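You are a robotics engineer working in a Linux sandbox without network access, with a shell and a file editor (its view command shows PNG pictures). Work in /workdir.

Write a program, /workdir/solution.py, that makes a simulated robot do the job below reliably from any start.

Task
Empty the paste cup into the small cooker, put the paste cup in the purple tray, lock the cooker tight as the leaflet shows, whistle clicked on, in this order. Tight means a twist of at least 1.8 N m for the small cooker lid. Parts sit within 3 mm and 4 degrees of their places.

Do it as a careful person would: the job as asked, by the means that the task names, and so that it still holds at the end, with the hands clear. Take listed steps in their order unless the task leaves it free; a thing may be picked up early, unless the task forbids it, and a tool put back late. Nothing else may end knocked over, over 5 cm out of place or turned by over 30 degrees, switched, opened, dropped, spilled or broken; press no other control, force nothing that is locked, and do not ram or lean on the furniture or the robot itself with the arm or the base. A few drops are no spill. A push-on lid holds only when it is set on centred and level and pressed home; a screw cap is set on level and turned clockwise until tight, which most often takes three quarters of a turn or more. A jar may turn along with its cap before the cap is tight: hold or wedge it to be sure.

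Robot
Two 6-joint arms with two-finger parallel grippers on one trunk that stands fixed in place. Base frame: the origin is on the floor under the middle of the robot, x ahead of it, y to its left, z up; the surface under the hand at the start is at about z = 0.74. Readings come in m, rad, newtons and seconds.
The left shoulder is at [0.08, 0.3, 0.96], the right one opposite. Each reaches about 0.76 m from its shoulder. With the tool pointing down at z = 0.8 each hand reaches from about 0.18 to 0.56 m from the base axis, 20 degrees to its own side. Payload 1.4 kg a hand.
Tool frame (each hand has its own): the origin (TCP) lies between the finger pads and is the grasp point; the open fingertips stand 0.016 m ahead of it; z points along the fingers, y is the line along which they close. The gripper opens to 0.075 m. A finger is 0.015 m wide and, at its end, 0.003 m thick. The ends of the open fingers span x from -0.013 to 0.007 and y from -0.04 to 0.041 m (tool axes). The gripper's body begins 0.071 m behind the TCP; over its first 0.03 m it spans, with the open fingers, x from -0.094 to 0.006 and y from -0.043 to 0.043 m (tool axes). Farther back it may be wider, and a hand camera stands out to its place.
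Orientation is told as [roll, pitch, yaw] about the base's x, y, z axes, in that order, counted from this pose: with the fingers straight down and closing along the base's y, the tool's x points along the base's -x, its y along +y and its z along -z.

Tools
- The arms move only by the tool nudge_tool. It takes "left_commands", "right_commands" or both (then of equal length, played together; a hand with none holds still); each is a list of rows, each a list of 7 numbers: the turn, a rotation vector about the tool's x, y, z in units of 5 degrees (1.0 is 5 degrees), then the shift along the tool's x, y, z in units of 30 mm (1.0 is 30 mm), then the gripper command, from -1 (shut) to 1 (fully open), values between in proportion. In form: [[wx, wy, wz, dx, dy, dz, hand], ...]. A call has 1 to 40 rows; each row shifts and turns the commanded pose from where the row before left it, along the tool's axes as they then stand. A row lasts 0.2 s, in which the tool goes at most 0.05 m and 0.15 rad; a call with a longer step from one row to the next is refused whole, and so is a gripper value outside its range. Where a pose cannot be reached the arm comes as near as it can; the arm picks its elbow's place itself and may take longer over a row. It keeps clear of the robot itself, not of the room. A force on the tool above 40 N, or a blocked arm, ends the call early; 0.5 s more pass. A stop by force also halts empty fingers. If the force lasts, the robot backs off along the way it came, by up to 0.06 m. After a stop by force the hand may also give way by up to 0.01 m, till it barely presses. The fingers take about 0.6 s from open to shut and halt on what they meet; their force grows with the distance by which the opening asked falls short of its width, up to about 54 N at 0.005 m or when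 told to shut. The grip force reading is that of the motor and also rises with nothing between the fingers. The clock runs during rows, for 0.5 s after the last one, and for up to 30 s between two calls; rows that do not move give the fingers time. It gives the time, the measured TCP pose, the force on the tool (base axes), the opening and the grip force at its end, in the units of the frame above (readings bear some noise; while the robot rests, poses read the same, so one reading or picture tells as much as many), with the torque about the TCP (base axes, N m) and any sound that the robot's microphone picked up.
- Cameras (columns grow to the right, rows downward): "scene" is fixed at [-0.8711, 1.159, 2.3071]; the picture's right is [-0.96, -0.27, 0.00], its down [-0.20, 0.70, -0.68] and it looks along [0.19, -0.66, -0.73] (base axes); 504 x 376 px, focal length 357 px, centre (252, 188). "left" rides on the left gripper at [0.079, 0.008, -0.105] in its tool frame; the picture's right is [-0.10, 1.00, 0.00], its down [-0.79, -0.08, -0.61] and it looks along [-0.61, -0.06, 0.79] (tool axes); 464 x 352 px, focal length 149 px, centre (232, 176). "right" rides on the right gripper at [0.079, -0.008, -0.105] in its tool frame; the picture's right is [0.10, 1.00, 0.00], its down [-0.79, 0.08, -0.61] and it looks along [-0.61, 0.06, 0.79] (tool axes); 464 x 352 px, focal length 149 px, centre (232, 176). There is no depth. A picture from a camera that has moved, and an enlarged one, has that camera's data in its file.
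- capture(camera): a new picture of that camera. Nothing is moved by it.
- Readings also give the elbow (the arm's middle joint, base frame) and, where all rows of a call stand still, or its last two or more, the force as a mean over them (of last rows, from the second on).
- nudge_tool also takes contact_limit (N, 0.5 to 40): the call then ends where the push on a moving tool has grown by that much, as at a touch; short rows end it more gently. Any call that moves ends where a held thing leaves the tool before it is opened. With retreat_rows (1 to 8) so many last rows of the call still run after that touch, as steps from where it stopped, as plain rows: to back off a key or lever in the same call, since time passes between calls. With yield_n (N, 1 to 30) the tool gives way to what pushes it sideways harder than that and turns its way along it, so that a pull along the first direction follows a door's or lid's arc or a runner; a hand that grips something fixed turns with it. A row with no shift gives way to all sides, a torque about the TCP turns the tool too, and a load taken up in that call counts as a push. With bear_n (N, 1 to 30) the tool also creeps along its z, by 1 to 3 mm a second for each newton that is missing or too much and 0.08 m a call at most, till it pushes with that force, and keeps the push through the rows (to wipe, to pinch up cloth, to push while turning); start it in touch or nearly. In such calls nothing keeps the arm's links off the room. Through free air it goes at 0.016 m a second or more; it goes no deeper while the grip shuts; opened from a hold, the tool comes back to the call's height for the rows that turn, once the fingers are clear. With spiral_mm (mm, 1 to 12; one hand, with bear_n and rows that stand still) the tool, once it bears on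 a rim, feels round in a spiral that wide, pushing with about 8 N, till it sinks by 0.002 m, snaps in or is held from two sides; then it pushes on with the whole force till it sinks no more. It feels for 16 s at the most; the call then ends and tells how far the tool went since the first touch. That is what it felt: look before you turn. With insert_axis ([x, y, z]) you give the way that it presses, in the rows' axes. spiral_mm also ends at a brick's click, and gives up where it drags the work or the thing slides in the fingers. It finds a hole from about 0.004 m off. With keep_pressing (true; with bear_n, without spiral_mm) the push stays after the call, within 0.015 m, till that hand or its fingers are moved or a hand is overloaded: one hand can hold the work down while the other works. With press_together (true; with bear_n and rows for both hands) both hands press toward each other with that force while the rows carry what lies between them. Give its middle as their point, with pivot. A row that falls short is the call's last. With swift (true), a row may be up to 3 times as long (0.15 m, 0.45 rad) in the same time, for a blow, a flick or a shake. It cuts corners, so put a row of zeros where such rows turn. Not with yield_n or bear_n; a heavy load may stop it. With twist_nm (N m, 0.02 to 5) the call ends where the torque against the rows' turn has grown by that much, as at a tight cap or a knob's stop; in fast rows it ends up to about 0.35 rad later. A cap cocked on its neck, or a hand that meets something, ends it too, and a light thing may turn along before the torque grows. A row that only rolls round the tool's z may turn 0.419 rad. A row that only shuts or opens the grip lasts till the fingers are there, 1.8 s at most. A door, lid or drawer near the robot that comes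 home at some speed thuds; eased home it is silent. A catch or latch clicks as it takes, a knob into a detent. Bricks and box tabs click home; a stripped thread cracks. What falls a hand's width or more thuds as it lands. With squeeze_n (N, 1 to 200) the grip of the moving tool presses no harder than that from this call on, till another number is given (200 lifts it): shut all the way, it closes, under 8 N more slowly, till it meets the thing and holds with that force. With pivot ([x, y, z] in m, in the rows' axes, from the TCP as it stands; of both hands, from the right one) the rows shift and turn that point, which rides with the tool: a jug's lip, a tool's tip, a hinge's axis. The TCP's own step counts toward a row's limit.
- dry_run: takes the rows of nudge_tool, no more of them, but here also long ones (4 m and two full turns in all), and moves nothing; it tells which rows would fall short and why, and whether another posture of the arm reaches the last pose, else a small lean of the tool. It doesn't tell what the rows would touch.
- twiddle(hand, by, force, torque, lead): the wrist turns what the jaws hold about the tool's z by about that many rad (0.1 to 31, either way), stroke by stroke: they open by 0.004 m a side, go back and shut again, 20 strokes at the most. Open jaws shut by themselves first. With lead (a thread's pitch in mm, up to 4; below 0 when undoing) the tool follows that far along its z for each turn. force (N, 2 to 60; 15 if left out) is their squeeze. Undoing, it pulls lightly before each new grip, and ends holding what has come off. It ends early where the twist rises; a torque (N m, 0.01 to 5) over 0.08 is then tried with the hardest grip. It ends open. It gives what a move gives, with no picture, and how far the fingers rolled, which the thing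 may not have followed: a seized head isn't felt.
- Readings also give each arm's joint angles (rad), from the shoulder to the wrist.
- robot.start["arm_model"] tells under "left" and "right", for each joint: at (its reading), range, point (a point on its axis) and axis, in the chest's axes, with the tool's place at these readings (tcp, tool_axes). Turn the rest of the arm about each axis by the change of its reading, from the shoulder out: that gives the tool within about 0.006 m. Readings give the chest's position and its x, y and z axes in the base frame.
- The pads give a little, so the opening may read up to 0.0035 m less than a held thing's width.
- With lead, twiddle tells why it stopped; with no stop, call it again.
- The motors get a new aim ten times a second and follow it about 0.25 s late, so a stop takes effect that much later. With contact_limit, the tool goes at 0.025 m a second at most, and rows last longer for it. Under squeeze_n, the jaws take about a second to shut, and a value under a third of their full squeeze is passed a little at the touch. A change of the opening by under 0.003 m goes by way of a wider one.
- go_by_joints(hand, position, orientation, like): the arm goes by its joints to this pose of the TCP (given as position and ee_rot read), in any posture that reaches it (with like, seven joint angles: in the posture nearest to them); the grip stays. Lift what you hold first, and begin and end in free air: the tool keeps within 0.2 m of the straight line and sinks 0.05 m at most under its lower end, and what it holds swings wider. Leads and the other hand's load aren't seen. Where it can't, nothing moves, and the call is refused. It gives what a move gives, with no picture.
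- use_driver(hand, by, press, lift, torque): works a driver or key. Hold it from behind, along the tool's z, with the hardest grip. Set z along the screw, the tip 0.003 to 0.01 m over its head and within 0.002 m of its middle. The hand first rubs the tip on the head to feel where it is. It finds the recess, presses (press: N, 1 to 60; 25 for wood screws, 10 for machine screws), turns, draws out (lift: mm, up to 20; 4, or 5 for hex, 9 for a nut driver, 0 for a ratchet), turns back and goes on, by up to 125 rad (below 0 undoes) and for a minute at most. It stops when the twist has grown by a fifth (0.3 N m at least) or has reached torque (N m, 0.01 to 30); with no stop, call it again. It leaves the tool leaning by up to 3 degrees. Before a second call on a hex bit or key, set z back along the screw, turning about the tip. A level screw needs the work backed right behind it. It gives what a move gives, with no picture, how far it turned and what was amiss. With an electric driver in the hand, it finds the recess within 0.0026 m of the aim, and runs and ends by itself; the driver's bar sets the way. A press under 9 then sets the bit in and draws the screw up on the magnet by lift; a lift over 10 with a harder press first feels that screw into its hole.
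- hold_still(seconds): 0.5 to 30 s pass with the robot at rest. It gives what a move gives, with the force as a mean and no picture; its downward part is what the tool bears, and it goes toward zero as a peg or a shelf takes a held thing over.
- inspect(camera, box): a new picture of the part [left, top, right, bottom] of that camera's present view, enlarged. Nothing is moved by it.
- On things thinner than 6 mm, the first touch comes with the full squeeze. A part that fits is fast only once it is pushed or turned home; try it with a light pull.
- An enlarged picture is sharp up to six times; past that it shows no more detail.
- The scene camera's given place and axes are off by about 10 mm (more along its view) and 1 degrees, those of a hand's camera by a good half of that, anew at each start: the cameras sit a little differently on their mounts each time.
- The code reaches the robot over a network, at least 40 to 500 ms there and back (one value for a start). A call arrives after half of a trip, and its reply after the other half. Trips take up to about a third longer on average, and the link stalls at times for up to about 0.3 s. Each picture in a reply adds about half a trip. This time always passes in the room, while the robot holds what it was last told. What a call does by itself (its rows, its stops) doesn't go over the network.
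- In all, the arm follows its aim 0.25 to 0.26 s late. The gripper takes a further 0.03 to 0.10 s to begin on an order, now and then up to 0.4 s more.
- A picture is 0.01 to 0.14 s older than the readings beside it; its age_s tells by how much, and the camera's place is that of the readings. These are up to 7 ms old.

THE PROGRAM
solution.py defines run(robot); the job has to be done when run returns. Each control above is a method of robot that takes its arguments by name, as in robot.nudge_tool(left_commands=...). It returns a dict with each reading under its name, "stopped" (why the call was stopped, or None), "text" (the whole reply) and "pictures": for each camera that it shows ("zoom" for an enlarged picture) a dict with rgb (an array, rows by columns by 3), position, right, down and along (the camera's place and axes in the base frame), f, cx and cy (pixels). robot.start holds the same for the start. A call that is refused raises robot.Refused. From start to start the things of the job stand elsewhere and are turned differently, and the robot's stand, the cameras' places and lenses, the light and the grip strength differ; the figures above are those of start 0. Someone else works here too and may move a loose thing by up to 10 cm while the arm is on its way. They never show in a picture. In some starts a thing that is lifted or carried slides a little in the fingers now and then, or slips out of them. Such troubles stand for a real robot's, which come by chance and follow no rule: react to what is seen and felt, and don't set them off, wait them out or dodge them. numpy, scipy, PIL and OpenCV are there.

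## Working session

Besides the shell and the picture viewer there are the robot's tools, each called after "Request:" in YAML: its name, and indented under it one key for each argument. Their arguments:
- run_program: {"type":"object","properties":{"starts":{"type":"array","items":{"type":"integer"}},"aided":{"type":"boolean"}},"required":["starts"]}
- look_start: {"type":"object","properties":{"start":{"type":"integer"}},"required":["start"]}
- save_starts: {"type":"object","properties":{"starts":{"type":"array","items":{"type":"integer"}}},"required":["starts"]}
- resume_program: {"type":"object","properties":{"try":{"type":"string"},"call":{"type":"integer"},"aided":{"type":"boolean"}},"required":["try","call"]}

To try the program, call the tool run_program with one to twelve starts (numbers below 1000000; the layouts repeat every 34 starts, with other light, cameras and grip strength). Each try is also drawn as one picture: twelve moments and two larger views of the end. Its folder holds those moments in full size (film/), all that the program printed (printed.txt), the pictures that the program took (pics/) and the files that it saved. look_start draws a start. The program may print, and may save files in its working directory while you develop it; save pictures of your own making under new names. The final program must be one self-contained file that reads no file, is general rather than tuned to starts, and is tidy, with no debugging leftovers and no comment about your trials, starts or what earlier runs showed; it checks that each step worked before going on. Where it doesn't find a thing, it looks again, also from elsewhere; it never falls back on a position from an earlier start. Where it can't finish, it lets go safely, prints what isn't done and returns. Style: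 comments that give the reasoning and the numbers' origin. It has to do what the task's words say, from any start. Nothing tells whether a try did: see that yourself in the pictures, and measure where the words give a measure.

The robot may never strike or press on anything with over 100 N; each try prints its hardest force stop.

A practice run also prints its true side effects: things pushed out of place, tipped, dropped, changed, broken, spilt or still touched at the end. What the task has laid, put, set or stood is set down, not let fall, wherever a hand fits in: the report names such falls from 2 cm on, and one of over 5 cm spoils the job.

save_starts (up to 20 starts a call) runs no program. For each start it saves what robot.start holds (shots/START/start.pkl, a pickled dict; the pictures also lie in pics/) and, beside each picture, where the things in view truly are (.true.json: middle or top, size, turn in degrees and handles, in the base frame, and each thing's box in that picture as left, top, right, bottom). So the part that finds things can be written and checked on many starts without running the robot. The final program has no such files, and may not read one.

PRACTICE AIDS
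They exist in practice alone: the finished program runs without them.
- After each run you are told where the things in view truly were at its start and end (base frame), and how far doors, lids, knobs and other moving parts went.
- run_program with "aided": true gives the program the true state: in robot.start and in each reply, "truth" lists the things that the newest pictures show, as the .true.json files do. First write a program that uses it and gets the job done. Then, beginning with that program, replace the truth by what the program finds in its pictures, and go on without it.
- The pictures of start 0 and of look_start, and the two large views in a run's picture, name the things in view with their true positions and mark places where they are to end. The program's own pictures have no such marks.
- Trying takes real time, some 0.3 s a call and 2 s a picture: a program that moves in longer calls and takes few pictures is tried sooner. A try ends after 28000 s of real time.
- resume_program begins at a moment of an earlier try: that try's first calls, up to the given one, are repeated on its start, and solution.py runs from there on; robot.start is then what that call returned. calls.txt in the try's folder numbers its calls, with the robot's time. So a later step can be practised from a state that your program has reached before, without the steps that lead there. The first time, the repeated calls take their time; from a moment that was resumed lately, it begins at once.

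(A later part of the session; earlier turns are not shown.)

```bash
cd /workdir; cat src/30_things.py
```

```text
# -------------------------------------------------------------------- things
# Each thing has its frame at the middle of its foot, with x along its handle. Sizes are the parts' own,
# measured on them.

GREY, PURPLE, YELLOW, STEEL, RED, DARK, WHITE, GLOSS, ANY = range(9)  # colour features; ANY expects nothing


def ring(radius, z, count):
    angle = (np.arange(count) + 0.5) * 2 * np.pi / count
    return vectors(radius * np.cos(angle), radius * np.sin(angle), z)


class Drum:
    """An upright cylinder, or a ring if it has a hole."""

    def __init__(self, radius, low, high, hole=-1.0):
        self.radius, self.low, self.high, self.hole = radius, low, high, hole

    def sideways(self, x, y):
        out = np.hypot(x, y)
        return np.maximum(out - self.radius, self.hole - out)

    def distance(self, points):
        side = self.sideways(points[..., 0], points[..., 1])
        level = np.maximum(points[..., 2] - self.high, self.low - points[..., 2])
        return np.hypot(np.maximum(side, 0), np.maximum(level, 0)) + np.minimum(np.maximum(side, level), 0)

    def skin(self):
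        count = int(self.radius / 0.003) + 6
        return np.vstack([ring(self.radius, z, count) for z in (self.low, self.high)])


class Block(Drum):
    """A box, given by its spans along x and y."""

    def __init__(self, xs, ys, low, high):
        self.xs, self.ys, self.low, self.high = xs, ys, low, high

    def sideways(self, x, y):
        x, y = np.maximum(self.xs[0] - x, x - self.xs[1]), np.maximum(self.ys[0] - y, y - self.ys[1])
        return np.hypot(np.maximum(x, 0), np.maximum(y, 0)) + np.minimum(np.maximum(x, y), 0)

    def skin(self):
        return np.array(list(itertools.product(np.linspace(*self.xs, 6), self.ys, (self.low, self.high))))


# An outline is a function of the eye's place in the thing's frame. It gives one row for each edge point:
# the point, the outward normal, the tangent, the feature found inside, and how far inside to test it.

def edge_rows(points, normals, tangents, feature, inset):
    points, normals, tangents = np.broadcast_arrays(points, normals, tangents)
    return np.hstack([points, normals, tangents, np.tile([feature, inset], (len(points), 1))])


def wall(points, normals, high, feature, inset):
    """An upright wall's outline is its foot where it faces the eye, and its top where it faces away."""
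    def outline(eye):
        facing = ((eye - points) * normals).sum(1) > 0
        seen = np.c_[points[:, :2], np.where(facing == (eye[2] > points[:, 2]), points[:, 2], high)]
        return edge_rows(seen, normals, np.cross([0, 0, 1], normals), feature, inset)
    return outline


def arc(radius, z, feature, inset, count=40):
    """The foot of a round wall, on the side that faces the eye."""
    def outline(eye):
        angle = np.arctan2(eye[1], eye[0]) + np.linspace(-0.9, 0.9, count) * np.arccos(min(radius / length(eye[:2]), 1))
        normals = vectors(np.cos(angle), np.sin(angle), 0)
        rows = edge_rows(radius * normals + [0, 0, z], normals, np.cross([0, 0, 1], normals), feature, inset)
        return rows if length(eye[:2]) > 0.4 * abs(eye[2] - z) + radius else rows[:0]  # hidden from above
    return outline


def circle(radius, low, high, feature, inset, count=60, hole=False):
    return wall(ring(radius, low, count), ring(-1.0 if hole else 1.0, 0, count), high, feature, inset)


def border(corners, feature, inset, spacing=0.008):
    """A wall through corners (x, y, low, high) that run anticlockwise, and its mirror image about x."""
    corners, points, normals = np.array(corners), [], []
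    for a, b in zip(corners, corners[1:]):
        count = int(length((b - a)[:2]) / spacing) + 1
        points += [a + (b - a) * (i + 0.5) / count for i in range(count)]
        normals += [np.array([b[1] - a[1], a[0] - b[0], 0]) / length((b - a)[:2])] * count
    points, normals = np.vstack([points, np.multiply(points, [1, -1, 1, 1])]), np.array(normals)
    return wall(points[:, :3], np.vstack([normals, normals * [1, -1, 1]]), points[:, 3], feature, inset)


def flanks(xs, ys, low, high, feature=ANY):
    """The two upright lines at which a wall through some points turns away from the eye."""
    corners = vectors(xs, ys, 0)
    middle = corners.mean(0)

    def outline(eye):
        rays, sight = (corners - eye)[:, :2], (middle - eye)[:2]
        angle = np.arctan2(rays @ [-sight[1], sight[0]], rays @ sight)
        points = corners[np.repeat([angle.argmin(), angle.argmax()], 5)]
        rows = edge_rows(points + vectors(0, 0, np.tile(np.linspace(low, high, 5), 2)), points - middle, [0, 0, 1], feature, 0.004)
        return rows if length(rays).min() > 0.6 * abs(eye[2] - high) else rows[:0]  # too short from above
    return outline


def silhouette(profile, feature, inset, count):
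    """The outline of a convex turned shape from any side; its profile is given as corners (radius, z)."""
    corners = np.vstack([ring(radius, z, 48) for radius, z in profile])

    def outline(eye):
        rays, sight = corners - eye, corners.mean(0) - eye
        flat = rays @ null_space(sight[None]) / (rays @ sight)[:, None]
        hull = cv2.convexHull(flat.astype(np.float32), returnPoints=False)[:, 0]
        hull = np.r_[hull, hull[0]]
        way = np.r_[0, np.cumsum(length(np.diff(flat[hull], axis=0)))]
        at = np.interp((np.arange(count) + 0.5) / count * way[-1], way, np.arange(len(hull)))
        first, second = corners[hull[at.astype(int)]], corners[hull[at.astype(int) + 1]]
        points = first + (at % 1)[:, None] * (second - first)
        return edge_rows(points, points - corners.mean(0), unit(second - first), feature, inset)
    return outline


class Thing:
    """A part with its shape for planning (`solids`), for finding (`spots`) and for measuring (`edges`).

    `spots` are (feature, points, weight) that do not depend on how it is turned. `pose` is relative to
    `parent`: an arm's tool, another thing, or None for the base frame. Once it has been `handled`, it may
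    have fallen into one of its odd `stances` on the floor; a tall thing then shows its `side` spots.
    """

    def __init__(self, name, solids, spots, edges, turns=False, weight=0.0, centre=(0, 0, 0), stances=None, side=None):
        self.name, self.solids, self.spots, self.edges, self.turns = name, solids, spots, edges, turns
        self.weight, self.centre, self.stances, self.side = weight, np.array([centre], float), stances, side
        self.pose = self.parent = self.taken = None  # the last is the point of it at which the jaws have shut
        self.hidden = self.handled = self.fallen = self.full = False
        self.skin = np.vstack([solid.skin() for solid in solids]) if solids else None
        self.size = length(self.skin).max() if solids else 0.0

    def world(self):
        if self.parent is None:
            return self.pose
        return (self.parent.tool() if isinstance(self.parent, Arm) else self.parent.world()) @ self.pose

    def holder(self):
        return self.parent if isinstance(self.parent, Arm) else None

    def outline(self, eye):
        """All edge rows, with their normals turned square to the line of sight."""
        rows = np.vstack([edge(eye) for edge in self.edges])
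        square = unit(np.cross(rows[:, 6:9], rows[:, :3] - eye))
        rows[:, 3:6] = square * np.sign((square * rows[:, 3:6]).sum(1))[:, None]
        return rows

    def distance(self, points):
        return np.min([solid.distance(points) for solid in self.solids], axis=0)


TRAY_FLOOR = 0.004
TRAY_HALF = np.array([0.11, 0.155])
GASKET_REST = 0.014  # the gasket waits on four posts, which stand crosswise in the tray
GASKET_RADIUS = 0.0765  # of the middle of its section
POT_TOP = 0.108
GASKET_SEAT = 0.105  # the ledge inside the pot's rim
LID_SEAT = 0.098  # the skirt of a seated lid reaches 10 mm below the pot's rim
PIN_TOP, WHISTLE_SEAT = 0.0485, 0.0355  # above the lid's foot
HANDLE_END = 0.2138


def handle(low, high):
    """Solids and outlines of the long handle, which the pot and the lid have alike."""
    corners = np.array([(HANDLE_END, 0), (HANDLE_END, 0.0085), (0.2072, 0.0139), (0.14, 0.0124), (0.115, 0.0177), (0.09, 0.0184)])
    ends = flanks(*np.vstack([corners, corners * [1, -1]]).T, low + 0.003, high - 0.003, GLOSS)

    def tip(eye):
        rows = ends(eye)
        return rows[rows[:, 0] > 0.2]
    return ([Block((0.071, 0.125), (-0.0185, 0.0185), low, high), Block((0.12, HANDLE_END), (-0.014, 0.014), low, high)],
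            [border([(x, y, low, high) for x, y in corners], GLOSS, 0.005), tip])


def lying(radius, pivot, tilt):
    """A round thing on its side, at all headings about a point of its axis."""
    return turn(2, np.arange(0, 360, 20) * DEG) @ shift(-pivot, 0, radius) @ turn(1, tilt * DEG)


def back(radius, heights):
    """Points along the upper side of a thing that is `lying`."""
    across = np.array([-0.55, 0, 0.55])[:, None]
    return vectors(-radius * np.cos(across), radius * np.sin(across), heights).reshape(-1, 3)


def halo(radius, z):
    """A level ring about a point on the axis of a thing that is `lying`."""
    return ring(radius, 0, 12)[:, ::-1] + [0, 0, z]


def leaning(radius):
    """A flat round thing with one edge on the floor and the other up on something, at all headings."""
    way, tilt = np.arange(0, 360, 30)[:, None] * DEG, np.array([7, 14, 22, 31, 41]) * DEG
    return (turn(2, way) @ shift(z=radius * np.sin(tilt)) @ turn(1, tilt) @ turn(2, -way)).reshape(-1, 4, 4)


def make_things():
    # Upright steel walls mirror the table, so only their upper faces look grey.
    blocks, edges = handle(0.0737, 0.0888)
    pot = Thing(
        "pot",
        [Drum(0.076, 0, 0.1), Drum(0.0845, 0.101, 0.108), Block((-0.104, -0.075), (-0.023, 0.023), 0.077, 0.086), *blocks],
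        [(GREY, ring(0.079, 0.107, 24), 1), (GREY, ring(0.06, 0.107, 12), -0.4), (GREY, ring(0.098, 0.107, 16), -0.6)],
        [circle(0.0842, 0.1075, 0.108, GREY, 0.004), circle(0.0738, 0.1028, 0.1056, GREY, 0.004, 48, hole=True), *edges,
         flanks(*ring(0.0759, 0, 120).T[:2], 0.015, 0.07), arc(0.0752, 0.0078, ANY, 0.004, 12),
         border([(-0.088, 0.023, 0.0783, 0.085), (-0.104, 0.023, 0.0783, 0.085), (-0.104, 0, 0.0783, 0.085)], GREY, 0.005)],
        turns=True)
    blocks, edges = handle(0.017, 0.0316)
    lid = Thing(
        "lid",
        [Drum(0.089, 0, 0.016), Drum(0.05, 0.01, 0.025), Drum(0.004, 0.02, 0.05),
         Block((0.1, 0.195), (-0.0107, 0.0107), 0, 0.017), *blocks],
        [(GREY, ring(0.035, 0.025, 8), 0.5), (GREY, ring(0.064, 0.02, 20), 0.5), (GREY, ring(0.105, 0.006, 24), -1)],
        [circle(0.0866, 0.0131, 0.0167, GREY, 0.005, 72), arc(0.0882, 0, ANY, 0.004, 24), *edges,
         border([(0.19, 0.0107, 0.001, 0.017), (0.11, 0.0107, 0.001, 0.017)], GLOSS, 0.005)],
        turns=True, weight=3.2, centre=(0.03, 0, 0.02), stances=leaning(0.089))
    gasket = Thing(
        "gasket", [Drum(0.0805, 0, 0.006, hole=0.0725)],
        [(DARK, ring(GASKET_RADIUS, 0.003, 24), 1), (DARK, ring(0.063, 0.003, 12), -0.5),
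         (DARK, ring(0.09, 0.003, 12), -0.5)],
        [circle(0.0805, 0.0005, 0.0041, DARK, 0.004), circle(0.0721, 0.0005, 0.0041, DARK, 0.004, hole=True)],
        weight=0.2, stances=leaning(0.0805))
    cup = Thing(
        "cup", [Drum(0.028, 0, 0.072)],
        [(YELLOW, ring(0.018, 0.072, 12), 1), (YELLOW, ring(0.038, 0.072, 12), -1)],
        [circle(0.0274, 0.0715, 0.0715, STEEL, 0.004, 36),
         silhouette([(0.0232, 0), (0.0247, 0.002), (0.0276, 0.0715)], STEEL, 0.004, 28)],
        weight=1.0, centre=(0, 0, 0.03), stances=lying(0.0247, 0.036, 87.6),
        side=[(STEEL, back(0.026, [0.006, 0.026, 0.046, 0.066]), 1), (STEEL, halo(0.05, 0.036) * [1, 0.8, 1], -1)])
    whistle = Thing(
        "whistle", [Drum(0.014, 0, 0.018), Drum(0.011, 0.018, 0.031)],
        [(RED, ring(0.006, 0.029, 6), 1), (RED, ring(0.024, 0.025, 10), -1)],
        [silhouette([(0.0111, 0.0192), (0.0111, 0.029), (0.0092, 0.0306), (0.003, 0.031)], RED, 0.004, 36),
         silhouette([(0.012, 0), (0.014, 0.003), (0.014, 0.015), (0.0111, 0.0192)], ANY, 0.004, 24)],
        weight=0.6, centre=(0, 0, 0.012), stances=lying(0.015, 0.025, 93),
        side=[(RED, back(0.011, [0.024, 0.028]), 1), (RED, halo(0.022, 0.025), -1),
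              (GREY, back(0.014, [0.005, 0.012]), 0.4), (GREY, halo(0.03, 0.015), -0.4)])
    cup.full = True
    sides = [[(0.1092, 0), (0.1092, 0.14)], [(0.095, 0.1542), (-0.095, 0.1542)], [(-0.1092, 0.14), (-0.1092, 0)]]
    tray = Thing(
        "tray",
        [Block((x - 0.004, x + 0.004), (-0.155, 0.155), 0, 0.014) for x in (-0.106, 0.106)]
        + [Block((-0.11, 0.11), (y - 0.004, y + 0.004), 0, 0.014) for y in (-0.151, 0.151)],
        [(PURPLE, ring(r, 0, int(110 * r) + 3), 2.5 * r * (1 - (r / 0.18)**2)) for r in np.arange(0.015, 0.21, 0.02)],
        [border([(x, y, 0.009, 0.009) for x, y in side], PURPLE, 0.006, 0.012) for side in sides], turns=True)
    # The gasket's posts and the leaflet are only ever obstacles. The leaflet is a tent card that faces the robot.
    spans = [((middle - 0.01, middle + 0.01), (-0.003, 0.003)) for middle in (-GASKET_RADIUS, GASKET_RADIUS)]
    posts = Thing("posts", [Block(*span[::way], 0, GASKET_REST) for span in spans for way in (1, -1)], [], [])

    def face(ys, zs):
        return vectors(0.364 * np.array(zs)[:, None], ys, np.array(zs)[:, None]).reshape(-1, 3)
    across, upward = np.linspace(-0.2, 0.2, 12), np.linspace(0.01, 0.25, 8)
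    leaflet = Thing(
        "leaflet", [Block((x, 0.2), (-0.24, 0.24), 0, top) for x, top in ((-0.012, 0.09), (0.02, 0.18), (0.05, 0.27))],
        [(WHITE, face(across, upward), 1), (WHITE, face(across, [0.008]), 0.5), (GREY, face(across, [0]) - [0.012, 0, 0], -0.6),
         (WHITE, face([-0.2, 0.2], upward), 0.4), (WHITE, face([-0.225, 0.225], upward), -0.4)], [])
    return tray, pot, lid, cup, gasket, whistle, posts, leaflet


# A finger's section at some heights along the tool's z: its thickness at the camera's side (x = 5.6 mm)
# and the x of its far edge, in mm.
FINGER_Z = np.array([-62, -41, -33, -25, -17, -9, -1, 7, 13.4, 15.5])
FINGER_THICKNESS = np.array([22, 20.3, 17, 13.6, 10.1, 7.1, 5.8, 4.3, 3.1, 1.5])
FINGER_FAR = np.array([-85, -55, -47.3, -40.8, -34.3, -28.1, -21.5, -13.4, -6.9, -4.4])


def finger_edges(width, side, z):
    """Points on a finger's outer near edge, inner near edge and far edge."""
    inner = width * 500 - 0.12
    return [vectors(x, side * y, z) / 1000 for x, y in (
        (5.6, inner + np.interp(z, FINGER_Z, FINGER_THICKNESS)), (5.6, inner),
        (np.interp(z, FINGER_Z, FINGER_FAR), inner + 0.041 * (15 - z)))]


def make_fingers(arm):
    """The fingers as a thing of known place, by which the camera's mount is calibrated."""
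    def outline(_):
        rows = []
        for side in (-1, 1):
            near = finger_edges(arm.width, side, np.linspace(-38, 12.5, 30))[0]
            far = finger_edges(arm.width, side, np.linspace(-23, 12, 22))[2]
            tip = vectors(0.0051, side * (arm.width / 2 + np.array([0.0006, 0.0009, 0.0012])), 0.016)
            for points, normal in ((near, [0, side, 0]), (far, [0, -side, 0]), (tip, [0, 0, 1])):
                rows.append(edge_rows(points, normal, np.gradient(points, axis=0) * 1000, DARK, 0.0015))
        return np.vstack(rows)
    fingers = Thing("fingers", [], [], [outline])
    fingers.pose, fingers.parent = np.eye(4), arm
    return fingers


def balls(points, radius):
    return np.concatenate([points, np.broadcast_to(radius, points.shape[:-1])[..., None]], -1)


def hand_parts(width):
    """The hand as convex groups of balls (x, y, z, radius) in tool axes; the fingers come first."""
    parts = []
    for side in (-1, 1):
        outer, inner, far = finger_edges(width, side, FINGER_Z)
        parts.append(balls(np.vstack([outer, inner, far, (outer + far)[:5] / 2]), 0.0005))
    body = itertools.product(np.linspace(-0.08, -0.008, 4), np.linspace(-0.04, 0.04, 4), [-0.085])
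    return parts + [balls(np.array(list(body)), 0.017), balls(vectors(-0.044, 0, [-0.115, -0.14, -0.166]), 0.034),
                    np.array([[0.086, 0, -0.113, 0.02], [0.055, 0, -0.125, 0.01], [0.025, 0, -0.125, 0.01]])]


def link_parts(joints):
    """Upper arm, forearm and wrist link as rows of balls in the base frame."""
    parts = []
    for first, count, radius in ((1, 5, 0.04), (2, 7, 0.035), (3, 2, 0.038)):
        a, b = joints[..., first:first + 1, :], joints[..., first + 1:first + 2, :]
        parts.append(balls(a + (b - a) * np.linspace(0, 1, count)[:, None], radius))
    return parts


def arm_parts(arm, q, width):
    tool, joints = arm.chain(q)
    return [balls(place(tool, part[:, :3]), part[:, 3]) for part in hand_parts(width)] + link_parts(joints)
```

```bash
cd /workdir; cat src/40_vision.py
```

```text
# -------------------------------------------------------------------- vision

class Picture:
    """A hand camera's picture, its colour features, and the parts of it that the arms cover."""

    def __init__(self, data, arm, arms):
        self.arm, self.focal, self.centre = arm, data["f"], np.array([data["cx"], data["cy"]])
        self.angles = arm.q - arm.offset
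        rgb = data["rgb"].astype(np.float32)
        self.size = np.array(rgb.shape[1::-1])
        self.colour = cv2.GaussianBlur(rgb / 255, (0, 0), 0.7)
        # Log ratios of the channels do not change with brightness; the added 12 calms the noise in the dark.
        # Wood has red/blue near e^0.8 and red/green near e^0.45; a colour cast moves these by about 0.1.
        red, green, blue = np.moveaxis(np.log(cv2.GaussianBlur(rgb, (0, 0), 0.8) + 12), -1, 0)
        greenish, bright = green - (red + blue) / 2, np.maximum(np.maximum(red, green), blue)
        grey = np.clip((0.5 - np.hypot(red - blue, 1.7 * greenish)) / 0.35, 0, 1)
        yellow = (greenish - 0.1) / 0.2
        self.features = np.clip(np.dstack([
            grey, (blue - green - 0.08) / 0.25, yellow, np.maximum(grey, yellow), (red - green - 0.6) / 0.3,
            (5.3 - bright) / 1.3, grey * (bright - 4.5) / 0.5, np.maximum(grey, (4.6 - bright) / 0.6), 0 * grey]), 0, 1)
        self.free = np.full(rgb.shape[:2], np.inf, np.float32)  # the depth up to which each pixel's view is free
        for each in arms:
            for part in arm_parts(each, each.q, each.width)[:4 if each is arm else None]:
                self.cover(part, 0.002 if each is arm else 0.008)

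    def cover(self, part, margin):
        corners = np.array(list(itertools.product((-0.75, 0.75), repeat=3)))
        points = (part[:, None, :3] + (part[:, None, 3:] + margin) * corners).reshape(-1, 3)
        pixels, depth = self.project(invert(self.arm.camera()), points)
        if (depth > 0.02).sum() > 2:
            hull = cv2.convexHull(pixels[depth > 0.02].astype(np.int32))
            covered = cv2.fillConvexPoly(np.zeros(self.free.shape, np.uint8), hull, 1) > 0
            self.free[covered] = np.minimum(self.free[covered], depth.min())

    def project(self, view, points):
        """Pixels and depths of points; `view` is their frame as seen from the camera."""
        points = place(view, points)
        depth = points[..., 2]
        return self.centre + self.focal * points[..., :2] / np.maximum(depth, 0.005)[..., None], depth

    def index(self, pixels):
        column, row = np.moveaxis(np.clip(pixels, 0, self.size - 1).astype(int), -1, 0)
        return row, column

    def shows(self, pixels, depth):
        return ((pixels > 2) & (pixels < self.size - 2)).all(-1) & (depth > 0.02) & (depth < self.free[self.index(pixels)])

    def feature(self, pixels, which):
        return self.features[(*self.index(pixels), np.asarray(which, int))]

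    def spot_score(self, view, spots, least=0.55):
        """How well the colours fit a thing at each of many places; zero where less than a share of it shows."""
        score, enough = 0, True
        for which, points, weight in spots:
            pixels, depth = self.project(view, points)
            shown = self.shows(pixels, depth)
            score = score + weight * (self.feature(pixels, which) * shown).sum(-1) / np.maximum(shown.sum(-1), 1)
            enough = enough & (shown.mean(-1) > least)
        return score * enough

    def contrast(self, view, rows, wide=1.0):
        """How much more of its feature lies inside each edge point than outside it."""
        step = rows[:, 3:6] * rows[:, 10:] * wide
        inner, outer = (self.project(view, rows[:, :3] + way * step)[0] for way in (-1, 1))
        change = length(self.colour[self.index(inner)] - self.colour[self.index(outer)])
        return self.feature(inner, rows[:, 9]) - self.feature(outer, rows[:, 9]) + np.minimum(change, 0.25)

    def find_edges(self, view, rows, reach, count):
        """The clearest edges that cross the outline's normals within `reach` pixels.

        Gives the outline's pixels and normals, and for each edge its offset and a quality from 0 to 1.
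        """
        pixels, _ = self.project(view, rows[:, :3])
        outward, along = (self.project(view, rows[:, :3] + 1e-4 * rows[:, k:k + 3])[0] - pixels for k in (3, 6))
        along = unit(along)
        normal = along[:, ::-1] * [1, -1]
        normal *= np.sign((normal * outward).sum(1))[:, None]
        way = np.arange(-reach - 2, reach + 2.01, 0.5)
        line = pixels[:, None] + way[:, None] * normal[:, None]
        # Three lines side by side calm the grain and blur the edges that run askew.
        colour = np.mean([cv2.remap(self.colour, (line + side * along[:, None] - 0.5).astype(np.float32), None,
                                    cv2.INTER_LINEAR, borderMode=cv2.BORDER_REPLICATE) for side in (-1.5, 0, 1.5)], 0)
        slope = length(colour[:, 2:] - colour[:, :-2])
        before, here, after = slope[:, 2:-4], slope[:, 3:-3], slope[:, 4:-2]
        feature = self.feature(line, rows[:, 9:10])
        likely = np.clip(0.35 + 0.25 * (rows[:, 9:10] == ANY) + 2 * (feature[:, :-8] - feature[:, 8:]), 0.1, 1)
        quality = np.minimum(np.sqrt(here / 0.06), 1) * likely * (here >= np.maximum(before, after)) * (here > 0.015)
        offset = way[4:-4] + 0.25 * (before - after) / np.minimum(before - 2 * here + after, -1e-9)
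        best = np.argsort(-quality, axis=1)[:, :count]
        return pixels, normal, *(np.take_along_axis(values, best, 1) for values in (offset, quality))

    def slopes(self, view, rows, normal):
        """How many pixels each outline point goes along its normal for small moves of the thing."""
        pixels, _ = self.project(view @ small_move(1e-6 * np.eye(7, 6)), rows[:, :3])
        return ((pixels[:6] - pixels[6]) * normal).sum(-1).T / 1e-6

    def noise(self, view, rows):
        """The expected miss of each outline point in pixels: edges are good to 0.3 px, and shapes to 0.3 mm."""
        return np.hypot(0.3, 0.0003 * self.focal / self.project(view, rows[:, :3])[1])


def nearest(offset, quality, guess, width):
    """For guessed offsets of the outline points: the edge that suits each best, and how well it does."""
    suits = quality * np.exp(-0.5 * ((offset - guess[..., None]) / width[:, None])**2)
    return offset[np.arange(len(offset)), suits.argmax(-1)], suits.max(-1)


def adjoint(pose):
    """Turns a small move in the pose's own axes into spin and velocity at the base origin."""
    axes = pose[:3, :3]
    return np.hstack([screws(axes.T, origin(pose)), np.vstack([0 * axes, axes])])


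def spread(tilt, yaw, sideways, height):
    """A pose's standard deviations, from degrees and mm."""
    return np.array([tilt * DEG, tilt * DEG, yaw * DEG, sideways / 1000, sideways / 1000, height / 1000])


def slip(swing, slide, firm=0.3):
    """Standard deviations in tool axes for a held thing, which mostly swings (degrees) and slides (mm) on the pads."""
    return np.r_[np.array([firm, 1, firm]) * swing * DEG, np.array([1, firm / 2, 1]) * slide / 1000]


DRIFT = 0.15 * DEG  # of a joint's error over a move of one rad, as the cameras measure it
EVIDENCE = 60.0  # the log likelihood of an outline that lies on clear edges all round
DOUBT = 5.0  # and what must be gained before a thing is believed to have shifted


class World:
    """What is known of the things and of the arms' errors: one Kalman filter.

    The motors' readings are off by degrees, but the things have known sizes and stand on a level table.
    So each picture tells both where a thing is and how the camera, and with it the hand, truly stands.
    """

    def __init__(self, motors):
        self.robot, self.arms = motors.robot, motors.arms
        self.things = make_things()
        self.tray, self.pot, self.lid, self.cup, self.gasket, self.whistle, self.posts, self.leaflet = self.things
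        keys = [*self.things, *itertools.product(self.arms, ("joints", "foot", "mount"))]
        self.slot = {key: slice(6 * i, 6 * i + 6) for i, key in enumerate(keys)}
        self.cov = np.zeros((6 * len(keys), 6 * len(keys)))
        self.random = np.random.default_rng(0)
        self.lenses = motors.robot.start["pictures"]
        self.area = None  # corners of a part of the table that is known to be there
        for arm in self.arms:
            # The stated errors: 2 to 6 degrees for the hand, mostly from the wrist; about 5 mm and 0.5 degrees
            # for its camera. Yet the fingertips start only some millimetres off, so the errors cancel there.
            both = np.r_[self.slot[arm, "joints"], self.slot[arm, "foot"]]
            alone = np.r_[np.array([0.4, 1.0, 0.7, 3.2, 1.5, 3.0]) * DEG, spread(0.8, 0, 15, 8) + 1e-6]
            tip = (adjoint(invert(arm.tool())) @ self.motion(arm))[3:, both]
            self.cov[np.ix_(both, both)] = np.linalg.inv(np.diag(alone**-2) + tip.T @ tip / 0.0035**2)
            self.loosen((arm, "mount"), spread(0.4, 0.4, 3.5, 6))

    def held(self, arm):
        return next((thing for thing in self.things if thing.parent is arm), None)

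    def loosen(self, key, deviation):
        """Add to the uncertainty of a part of the state; a thing's is given in base axes, or if held in the tool's."""
        root = np.diag(deviation)
        if isinstance(key, Thing):
            root = adjoint(invert(key.pose if key.holder() else attitude(key.world()))) @ root
            root[2] *= key.turns  # a round thing's spin neither shows nor matters
        self.cov[self.slot[key], self.slot[key]] += root @ root.T

    def put(self, thing, pose, deviation, parent=None):
        """Start a thing's estimate anew at a pose in the base frame."""
        thing.parent, thing.pose = parent, np.eye(4)
        thing.pose = invert(thing.world()) @ pose
        self.cov[self.slot[thing]] = self.cov[:, self.slot[thing]] = 0
        self.loosen(thing, deviation)

    def couple(self, pose, angle):
        """The lid is on, at a pose and some angle short of locked. It now places the pot, which it mostly hides."""
        self.put(self.lid, upright(*origin(pose)[:2], TABLE + LID_SEAT, heading(pose)), spread(0.3, 3, 4, 0.5))
        self.put(self.pot, self.lid.pose @ upright(0, 0, -LID_SEAT, -angle), spread(0, 3, 0.3, 0.3), self.lid)

    def motion(self, body):
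        """How an arm's tool or a thing moves with each number of the state."""
        motion = np.zeros((6, len(self.cov)))
        if isinstance(body, Arm):
            motion[:, self.slot[body, "joints"]] = body.screws()
            motion[:, self.slot[body, "foot"]] = adjoint(body.foot)
        elif body is not None:
            motion = self.motion(body.parent)
            if body in self.slot:
                motion[:, self.slot[body]] = adjoint(body.world())
        return motion

    def view_motion(self, arm, thing):
        """How a thing moves before a camera with each number of the state, in the thing's own axes."""
        camera = self.motion(arm)
        camera[:, self.slot[arm, "mount"]] = adjoint(arm.camera())
        return adjoint(invert(thing.world())) @ (self.motion(thing) - camera)

    def view_cov(self, arm, thing):
        motion = self.view_motion(arm, thing)
        return motion @ self.cov @ motion.T

    def state(self):
        return [(arm.offset, arm.foot, arm.mount) for arm in self.arms], [thing.pose for thing in self.things]

    def set_state(self, state, change=None):
        change = np.zeros(len(self.cov)) if change is None else change
        for arm, (offset, foot, mount) in zip(self.arms, state[0]):
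            offset = offset + change[self.slot[arm, "joints"]]
            arm.q, arm.offset = arm.q + offset - arm.offset, offset
            arm.foot = foot @ small_move(change[self.slot[arm, "foot"]])
            arm.mount = mount @ small_move(change[self.slot[arm, "mount"]])
        for thing, pose in zip(self.things, state[1]):
            thing.pose = None if pose is None else pose @ small_move(change[self.slot[thing]])

    def visible(self, picture, thing, pose):
        """The outline rows of a thing at a pose that nothing hides, and their share of all rows."""
        eye = origin(picture.arm.camera())
        rows = thing.outline(place(invert(pose), eye[None])[0])
        if thing.parent is self.lid and thing is self.pot:
            rows = rows[rows[:, 2] < LID_SEAT]
        pixels, depth = picture.project(invert(picture.arm.camera()) @ pose, rows[:, :3])
        shown = picture.shows(pixels, depth)
        points = place(pose, rows[:, :3])
        towards = (eye - points) / length(eye - points)[:, None]
        rays = points[:, None] + towards[:, None] * np.r_[0.006:0.06:0.004, 0.06:0.2:0.008][:, None]
        front = ((eye - rays) * towards[:, None]).sum(-1) > 0
        for other in self.things if thing.solids else ():
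            if other.pose is not None and other.edges and other is not self.tray:
                gap = other.distance(place(invert(pose if other is thing else other.world()), rays))
                shown &= ~(front & (gap < (-0.002 if other is thing else 0.001))).any(1)
        return rows[shown], shown.mean()

    def match(self, picture, thing, pose, cov):
        """Search near a pose for the one whose outline lies on edges best. Gives it and its log likelihood."""
        values, axes = np.linalg.eigh(cov)
        scale, best = axes * np.sqrt(np.maximum(values, 0)), np.zeros(6)  # moves count in units of the expected error
        for scatter in (1.2, 0.3):
            moved = pose @ small_move(scale @ best)
            rows, share = self.visible(picture, thing, moved)
            if share < 0.2:
                return pose, 0.0
            view, rows = invert(picture.arm.camera()) @ moved, rows[::1 + len(rows) // 150]
            noise, slopes = picture.noise(view, rows), picture.slopes(view, rows, picture.find_edges(view, rows, 1, 1)[1])
            slopes = slopes @ scale
            reach = min(2.5 * scatter * length(slopes).max() + 3 * noise.max(), 60)
            offset, quality = picture.find_edges(view, rows, reach, 8)[2:]
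            offset = offset + (slopes @ best)[:, None]
            # Many random starts are drawn onto the nearest edges, and the worse half is dropped each time.
            tries = best + scatter * np.insert(self.random.normal(size=(511, 6)), 0, 0, axis=0)
            for count, wide in zip((128, 64, 32, 16, 8, 4, 2, 1), (5, 4, 3, 3, 2, 2, 1.6, 1.6)):
                width = wide * noise + 0.02 * (wide - 1.6) * reach
                target, suits = nearest(offset, quality, tries @ slopes.T, width)
                scores = EVIDENCE * suits.mean(1) - length(tries)**2 / 2
                keep = np.argsort(-scores)[:count]
                pull = slopes.T * (EVIDENCE / len(rows) * suits[keep] / width**2)[:, None]
                tries = np.linalg.solve(np.eye(6) + pull @ slopes, pull @ target[keep, :, None])[..., 0]
            best = tries[0]
        return pose @ small_move(scale @ best), scores.max()

    def fit(self, picture, thing, pose, least):
        """Update the filter from the edges along a thing's outline at `pose`.

        Gives the share of the outline that fits; or zero, and changes nothing, if that share, or its
        product with the contrast, is below the `least`.
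        """
        arm, state, change = picture.arm, self.state(), np.zeros(len(self.cov))
        rows, _ = self.visible(picture, thing, pose)
        view = invert(arm.camera()) @ pose
        if len(rows) < 14:
            return 0.0
        noise = picture.noise(view, rows)
        for _ in range(3):
            pixels, normal, offset, quality = picture.find_edges(view, rows, 5 * noise.max(), 4)
            offset, suits = nearest(offset, quality, 0 * noise, 2 * noise)
            pixels = pixels + offset[:, None] * normal
            # Neighbouring points err alike, so a thing counts as 30 points at most, and all of its edges
            # may lie a little too far out together.
            weight = suits / noise**2 * min(1, 30 / len(rows))
            weights = np.diag(weight) - np.outer(weight, weight) / (weight.sum() + 1 / noise.mean()**2)
            for _ in range(2):
                view = invert(arm.camera()) @ thing.world()
                misses = ((pixels - picture.project(view, rows[:, :3])[0]) * normal).sum(1)
                slopes = picture.slopes(view, rows, normal) @ self.view_motion(arm, thing)
                gain = np.linalg.solve(np.eye(len(change)) + self.cov @ slopes.T @ weights @ slopes, self.cov)
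                change = gain @ slopes.T @ weights @ (misses + slopes @ change)
                self.set_state(state, change)
            view = invert(arm.camera()) @ thing.world()
        # Body and handle must each fit, else a thing that was turned would pass for unchanged.
        support, contrast = (suits > 0.05) & (abs(offset) < 2.5 * noise), picture.contrast(view, rows)
        far = (length(rows[:, :2]) > 0.095) & thing.turns
        fits = all(support[part].mean() > least[0] and support[part].mean() * contrast[part].mean() > least[1]
                   for part in (far, ~far) if part.sum() > 10)
        surprise = change @ np.linalg.pinv(self.cov, hermitian=True, rcond=1e-12) @ change
        self.note = [(round(support[part].mean(), 2), round(contrast[part].mean(), 2)) for part in (~far, far) if part.sum() > 10], round(surprise)  #DEV
        if not fits or surprise > 40:  # six free numbers should give about 6
            self.set_state(state)
            return 0.0
        self.cov = (gain + gain.T) / 2
        return support.mean()

    def shoot(self, arm, box=None):
        reply = self.robot.capture(camera=arm.name) if box is None else self.robot.inspect(camera=arm.name, box=box)
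        for each in self.arms:
            # The errors change somewhat with the posture, and a joint that has moved may lie elsewhere in its play.
            drift = DRIFT * np.sqrt(min(each.travel.max(), 1.5))
            self.loosen((each, "joints"), np.hypot(drift, 0.7 * np.minimum(each.travel, PLAY)))
            each.travel = np.zeros(6)
        return Picture(next(iter(reply["pictures"].values())), arm, self.arms)

    def calibrate(self, arm):
        """Measure the camera's mount from the outline of the open fingers."""
        picture, fingers = self.shoot(arm, [116, 120, 348, 296]), make_fingers(arm)
        picture.free[:] = np.inf
        pose, _ = self.match(picture, fingers, fingers.world(), self.view_cov(arm, fingers))
        return self.fit(picture, fingers, pose, (0.42, 0.08))

    def frame(self, arm, things):
        """The part of a camera's view that holds some things, enlarged four times at the most."""
        lens = self.lenses[arm.name]
        points = np.vstack([place(invert(arm.camera()) @ thing.world(), thing.skin) for thing in things])
        pixels = [lens["cx"], lens["cy"]] + lens["f"] * points[:, :2] / np.maximum(points[:, 2:], 0.03)
        size = np.array(lens["rgb"].shape[1::-1])
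        low, high = np.clip([pixels.min(0) - 14, pixels.max(0) + 14], 0, size)
        half = size * np.clip(((high - low) / size).max(), 0.25, 1) / 2
        middle = np.clip((low + high) / 2, half, size - half)
        return [int(corner) for corner in (*(middle - half), *(middle + half))]

    def track(self, picture, thing, slacks, drops=()):
        """Measure a thing close to where it is believed to be, allowing it each of some ever larger shifts.

        The largest is also tried from some `drops` lower. A shift is believed only if the outline then fits better.
        """
        cov, options = self.cov, []
        for rank, drop in [*enumerate([0] * len(slacks)), *((len(slacks) - 1, drop) for drop in drops)]:
            self.cov = cov.copy()
            self.loosen(thing, slacks[rank])
            start = shift(z=-drop) @ thing.world()
            pose, score = self.match(picture, thing, start, self.view_cov(picture.arm, thing))
            options.append((score - DOUBT * (rank + (drop > 0)), pose, self.cov, start, rank))
        self.scores = [round(option[0] + DOUBT * min(rank, 3)) for rank, option in enumerate(options)]  #DEV
        before, (_, pose, self.cov, start, rank) = thing.pose, max(options, key=lambda option: option[0])
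        thing.pose = before @ invert(thing.world()) @ start
        if self.fit(picture, thing, pose, (0.42 if rank < 2 else 0.62, 0.08)):
            return True
        thing.pose, self.cov = before, cov
        return False

    def floor(self, pose):
        """The height of the table or of the tray's floor under a pose."""
        inside = self.tray.pose is not None and (abs(origin(invert(self.tray.world()) @ pose)[:2]) < TRAY_HALF).all()
        return TABLE + TRAY_FLOOR * inside

    def place_leaflet(self, pictures):
        """Put the leaflet where its colours fit best in several pictures, since glare may mislead in any one."""
        feet = shift(np.arange(0.3, 0.9, 0.01)[:, None], np.arange(-0.6, 0.6, 0.015), TABLE).reshape(-1, 4, 4)
        views = [invert(each.arm.tool(each.angles + each.arm.offset) @ each.arm.mount) @ feet for each in pictures]
        score = sum(each.spot_score(view, self.leaflet.spots, 0.15) for each, view in zip(pictures, views))
        self.leaflet.pose = feet[score.argmax()]
        self.scores = score.max() / len(pictures), score[length(origin(feet - self.leaflet.pose)) > 0.1].max() / len(pictures)  #DEV

    def candidates(self, picture, thing, stances, spots):
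        """The few places and stances at which the colours fit a thing best; close to its last place, if it has one."""
        camera, xs, ys = picture.arm.camera(), np.arange(0.15, 0.85, 0.006), np.arange(-0.8, 0.75, 0.006)
        feet, eye = shift(xs[:, None], ys, TABLE), origin(camera)
        # Seen more than about 50 degrees off the vertical, things are too flat to tell apart.
        near = length(origin(feet @ stances[0]) - eye) < 1.6 * (eye[2] - TABLE)
        if thing.pose is not None:
            near &= length(origin(feet - thing.world())[..., :2]) < 0.25
        views, each = invert(camera) @ feet[near], np.zeros((len(stances), *near.shape), np.float32)
        for scores, stance in zip(each, stances):
            scores[near] = picture.spot_score(views @ stance, spots)
        scores, found = each.max(0), []
        peaks = np.argwhere((scores == cv2.dilate(scores, np.ones((11, 11)))) & (scores > 0.2))
        for i, j in sorted(peaks, key=lambda peak: -scores[tuple(peak)])[:8]:
            stance = stances[each[:, i, j].argmax()]
            # The leaflet's drawings can look like the things, so what is seen against it does not count.
            top = origin(feet[i, j] @ stance @ shift(z=0 if thing.turns else thing.skin[:, 2].max()))
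            sight = eye + (top - eye) * np.linspace(0.5, (eye[2] - TABLE) / (eye[2] - top[2]), 30)[:, None]
            if self.leaflet.distance(place(invert(self.leaflet.pose), sight)).min() > 0.002:
                found.append((scores[i, j], feet[i, j], stance))
        return [(foot, stance) for score, foot, stance in found[:3] if score > found[0][0] - 0.25]

    def guesses(self, picture, thing):
        """Rough poses of a thing in a picture, each with how far it may be from resting just so."""
        height = GASKET_REST * (thing is self.gasket) + LID_SEAT * (thing is self.pot.parent)
        # All else stands level on its floor, but the gasket may be on its posts, off them, or askew.
        play = spread(1.5, 0, 0, 6) if thing is self.gasket else spread(0.2, 0, 0, 0.3)
        found = [(foot @ stance, play) for foot, stance in self.candidates(picture, thing, shift(z=[height]), thing.spots)]
        odd = self.candidates(picture, thing, thing.stances, thing.side or thing.spots) if thing.handled else []
        for foot, stance in odd:
            if thing.side:  # the colours tell its heading poorly, and it may rest on its body or tip toward its top
                found += [(foot @ turn(2, yaw * DEG) @ stance, spread(5, 12, 4, 2)) for yaw in (0, 35, -35, 180)]
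            else:
                found.append((foot @ stance, spread(3.5, 0, 0, 8)))
        camera = picture.arm.camera()
        for pose, play in found:
            if thing.side:
                pose = shift(z=self.floor(pose) - TABLE) @ pose
            if thing.turns:
                turned = pose @ turn(2, np.arange(0, 360, 4) * DEG)
                outlines = [thing.outline(origin(eye)) for eye in invert(turned) @ camera]
                pose = turned[np.argmax([
                    picture.contrast(view, rows, 1.5) @ picture.shows(*picture.project(view, rows[:, :3]))
                    for view, rows in zip(invert(camera) @ turned, outlines)])]
            yield pose, play

    def detect(self, picture, thing):
        """Search the whole picture for a thing and start its estimate anew. Most of it has to show."""
        before, found = (thing.pose, thing.parent, self.cov.copy()), []
        for guess, play in list(self.guesses(picture, thing)):
            self.put(thing, guess, np.zeros(6))
            axes = adjoint(attitude(guess))
            cov = axes @ self.view_cov(picture.arm, thing) @ axes.T
            cov[3:5], cov[:, 3:5] = 0, 0  # the search has already taken up the camera's sideways error
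            cov += np.diag((play + spread(0, 4, 12 if thing is self.tray else 7, 0))**2)
            pose, evidence = self.match(picture, thing, guess, axes.T @ cov @ axes)
            rows, share = self.visible(picture, thing, pose)
            if share > 0.2:
                contrast = picture.contrast(invert(picture.arm.camera()) @ pose, rows).mean()
                found.append((contrast + evidence / EVIDENCE, contrast, pose, guess, play))
        self.scores = [(round(f[0] - f[1], 2), round(f[1], 2), round(lean(f[3]) / DEG)) for f in found]  #DEV
        _, contrast, pose, guess, play = max(found, key=lambda each: each[0], default=[0] * 5)
        if contrast > (0.8 if thing is self.tray else 0.35):
            # What the match has changed in height and tilt is the camera's error rather than the thing's.
            rest = upright(*origin(pose)[:2], guess[2, 3], heading(pose @ invert(guess))) @ attitude(guess)
            self.put(thing, rest, play + spread(0, 10, 50, 0))
            rows, share = self.visible(picture, thing, pose)
            whole = share > 0.55 and (not thing.turns or (rows[:, 0] > 0.095).sum() > 14)
            # The best of a whole picture fits by chance to some degree, so a new find must fit well.
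            if whole and self.fit(picture, thing, pose, (0.62, 0.22)):
                thing.fallen |= bool(lean(rest) > 60 * DEG)
                return True
        thing.pose, thing.parent, self.cov = before
        return False

    def find(self, picture, thing):
        """Measure a thing if it is as it was or has shifted a little; else, if it should show, search for it."""
        if thing.pose is None:
            return self.detect(picture, thing)
        if thing.holder():  # a tall thing can slide down a long way and still hang in the fingers
            drops = np.arange(0.012, 0.5 * thing.size, 0.012) if thing.side else ()
            return self.track(picture, thing, [slip(0.7, 0.3), slip(4, 3), slip(12, 9)], drops)
        share = self.visible(picture, thing, thing.world())[1]
        if share < 0.2:
            return False
        if thing.parent is self.lid:  # the pot can only turn under it, and the whistle sits on its axis
            return self.track(picture, thing, [spread(0, 0.5, 0, 0), spread(0, 6, 0, 0)])
        slacks = [spread(0, 0.3, 0.4, 0), spread(0.5, 4, 5, 0.5)][:1 + (share > 0.45)]
        return self.track(picture, thing, slacks) or share > 0.45 and self.detect(picture, thing)
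```

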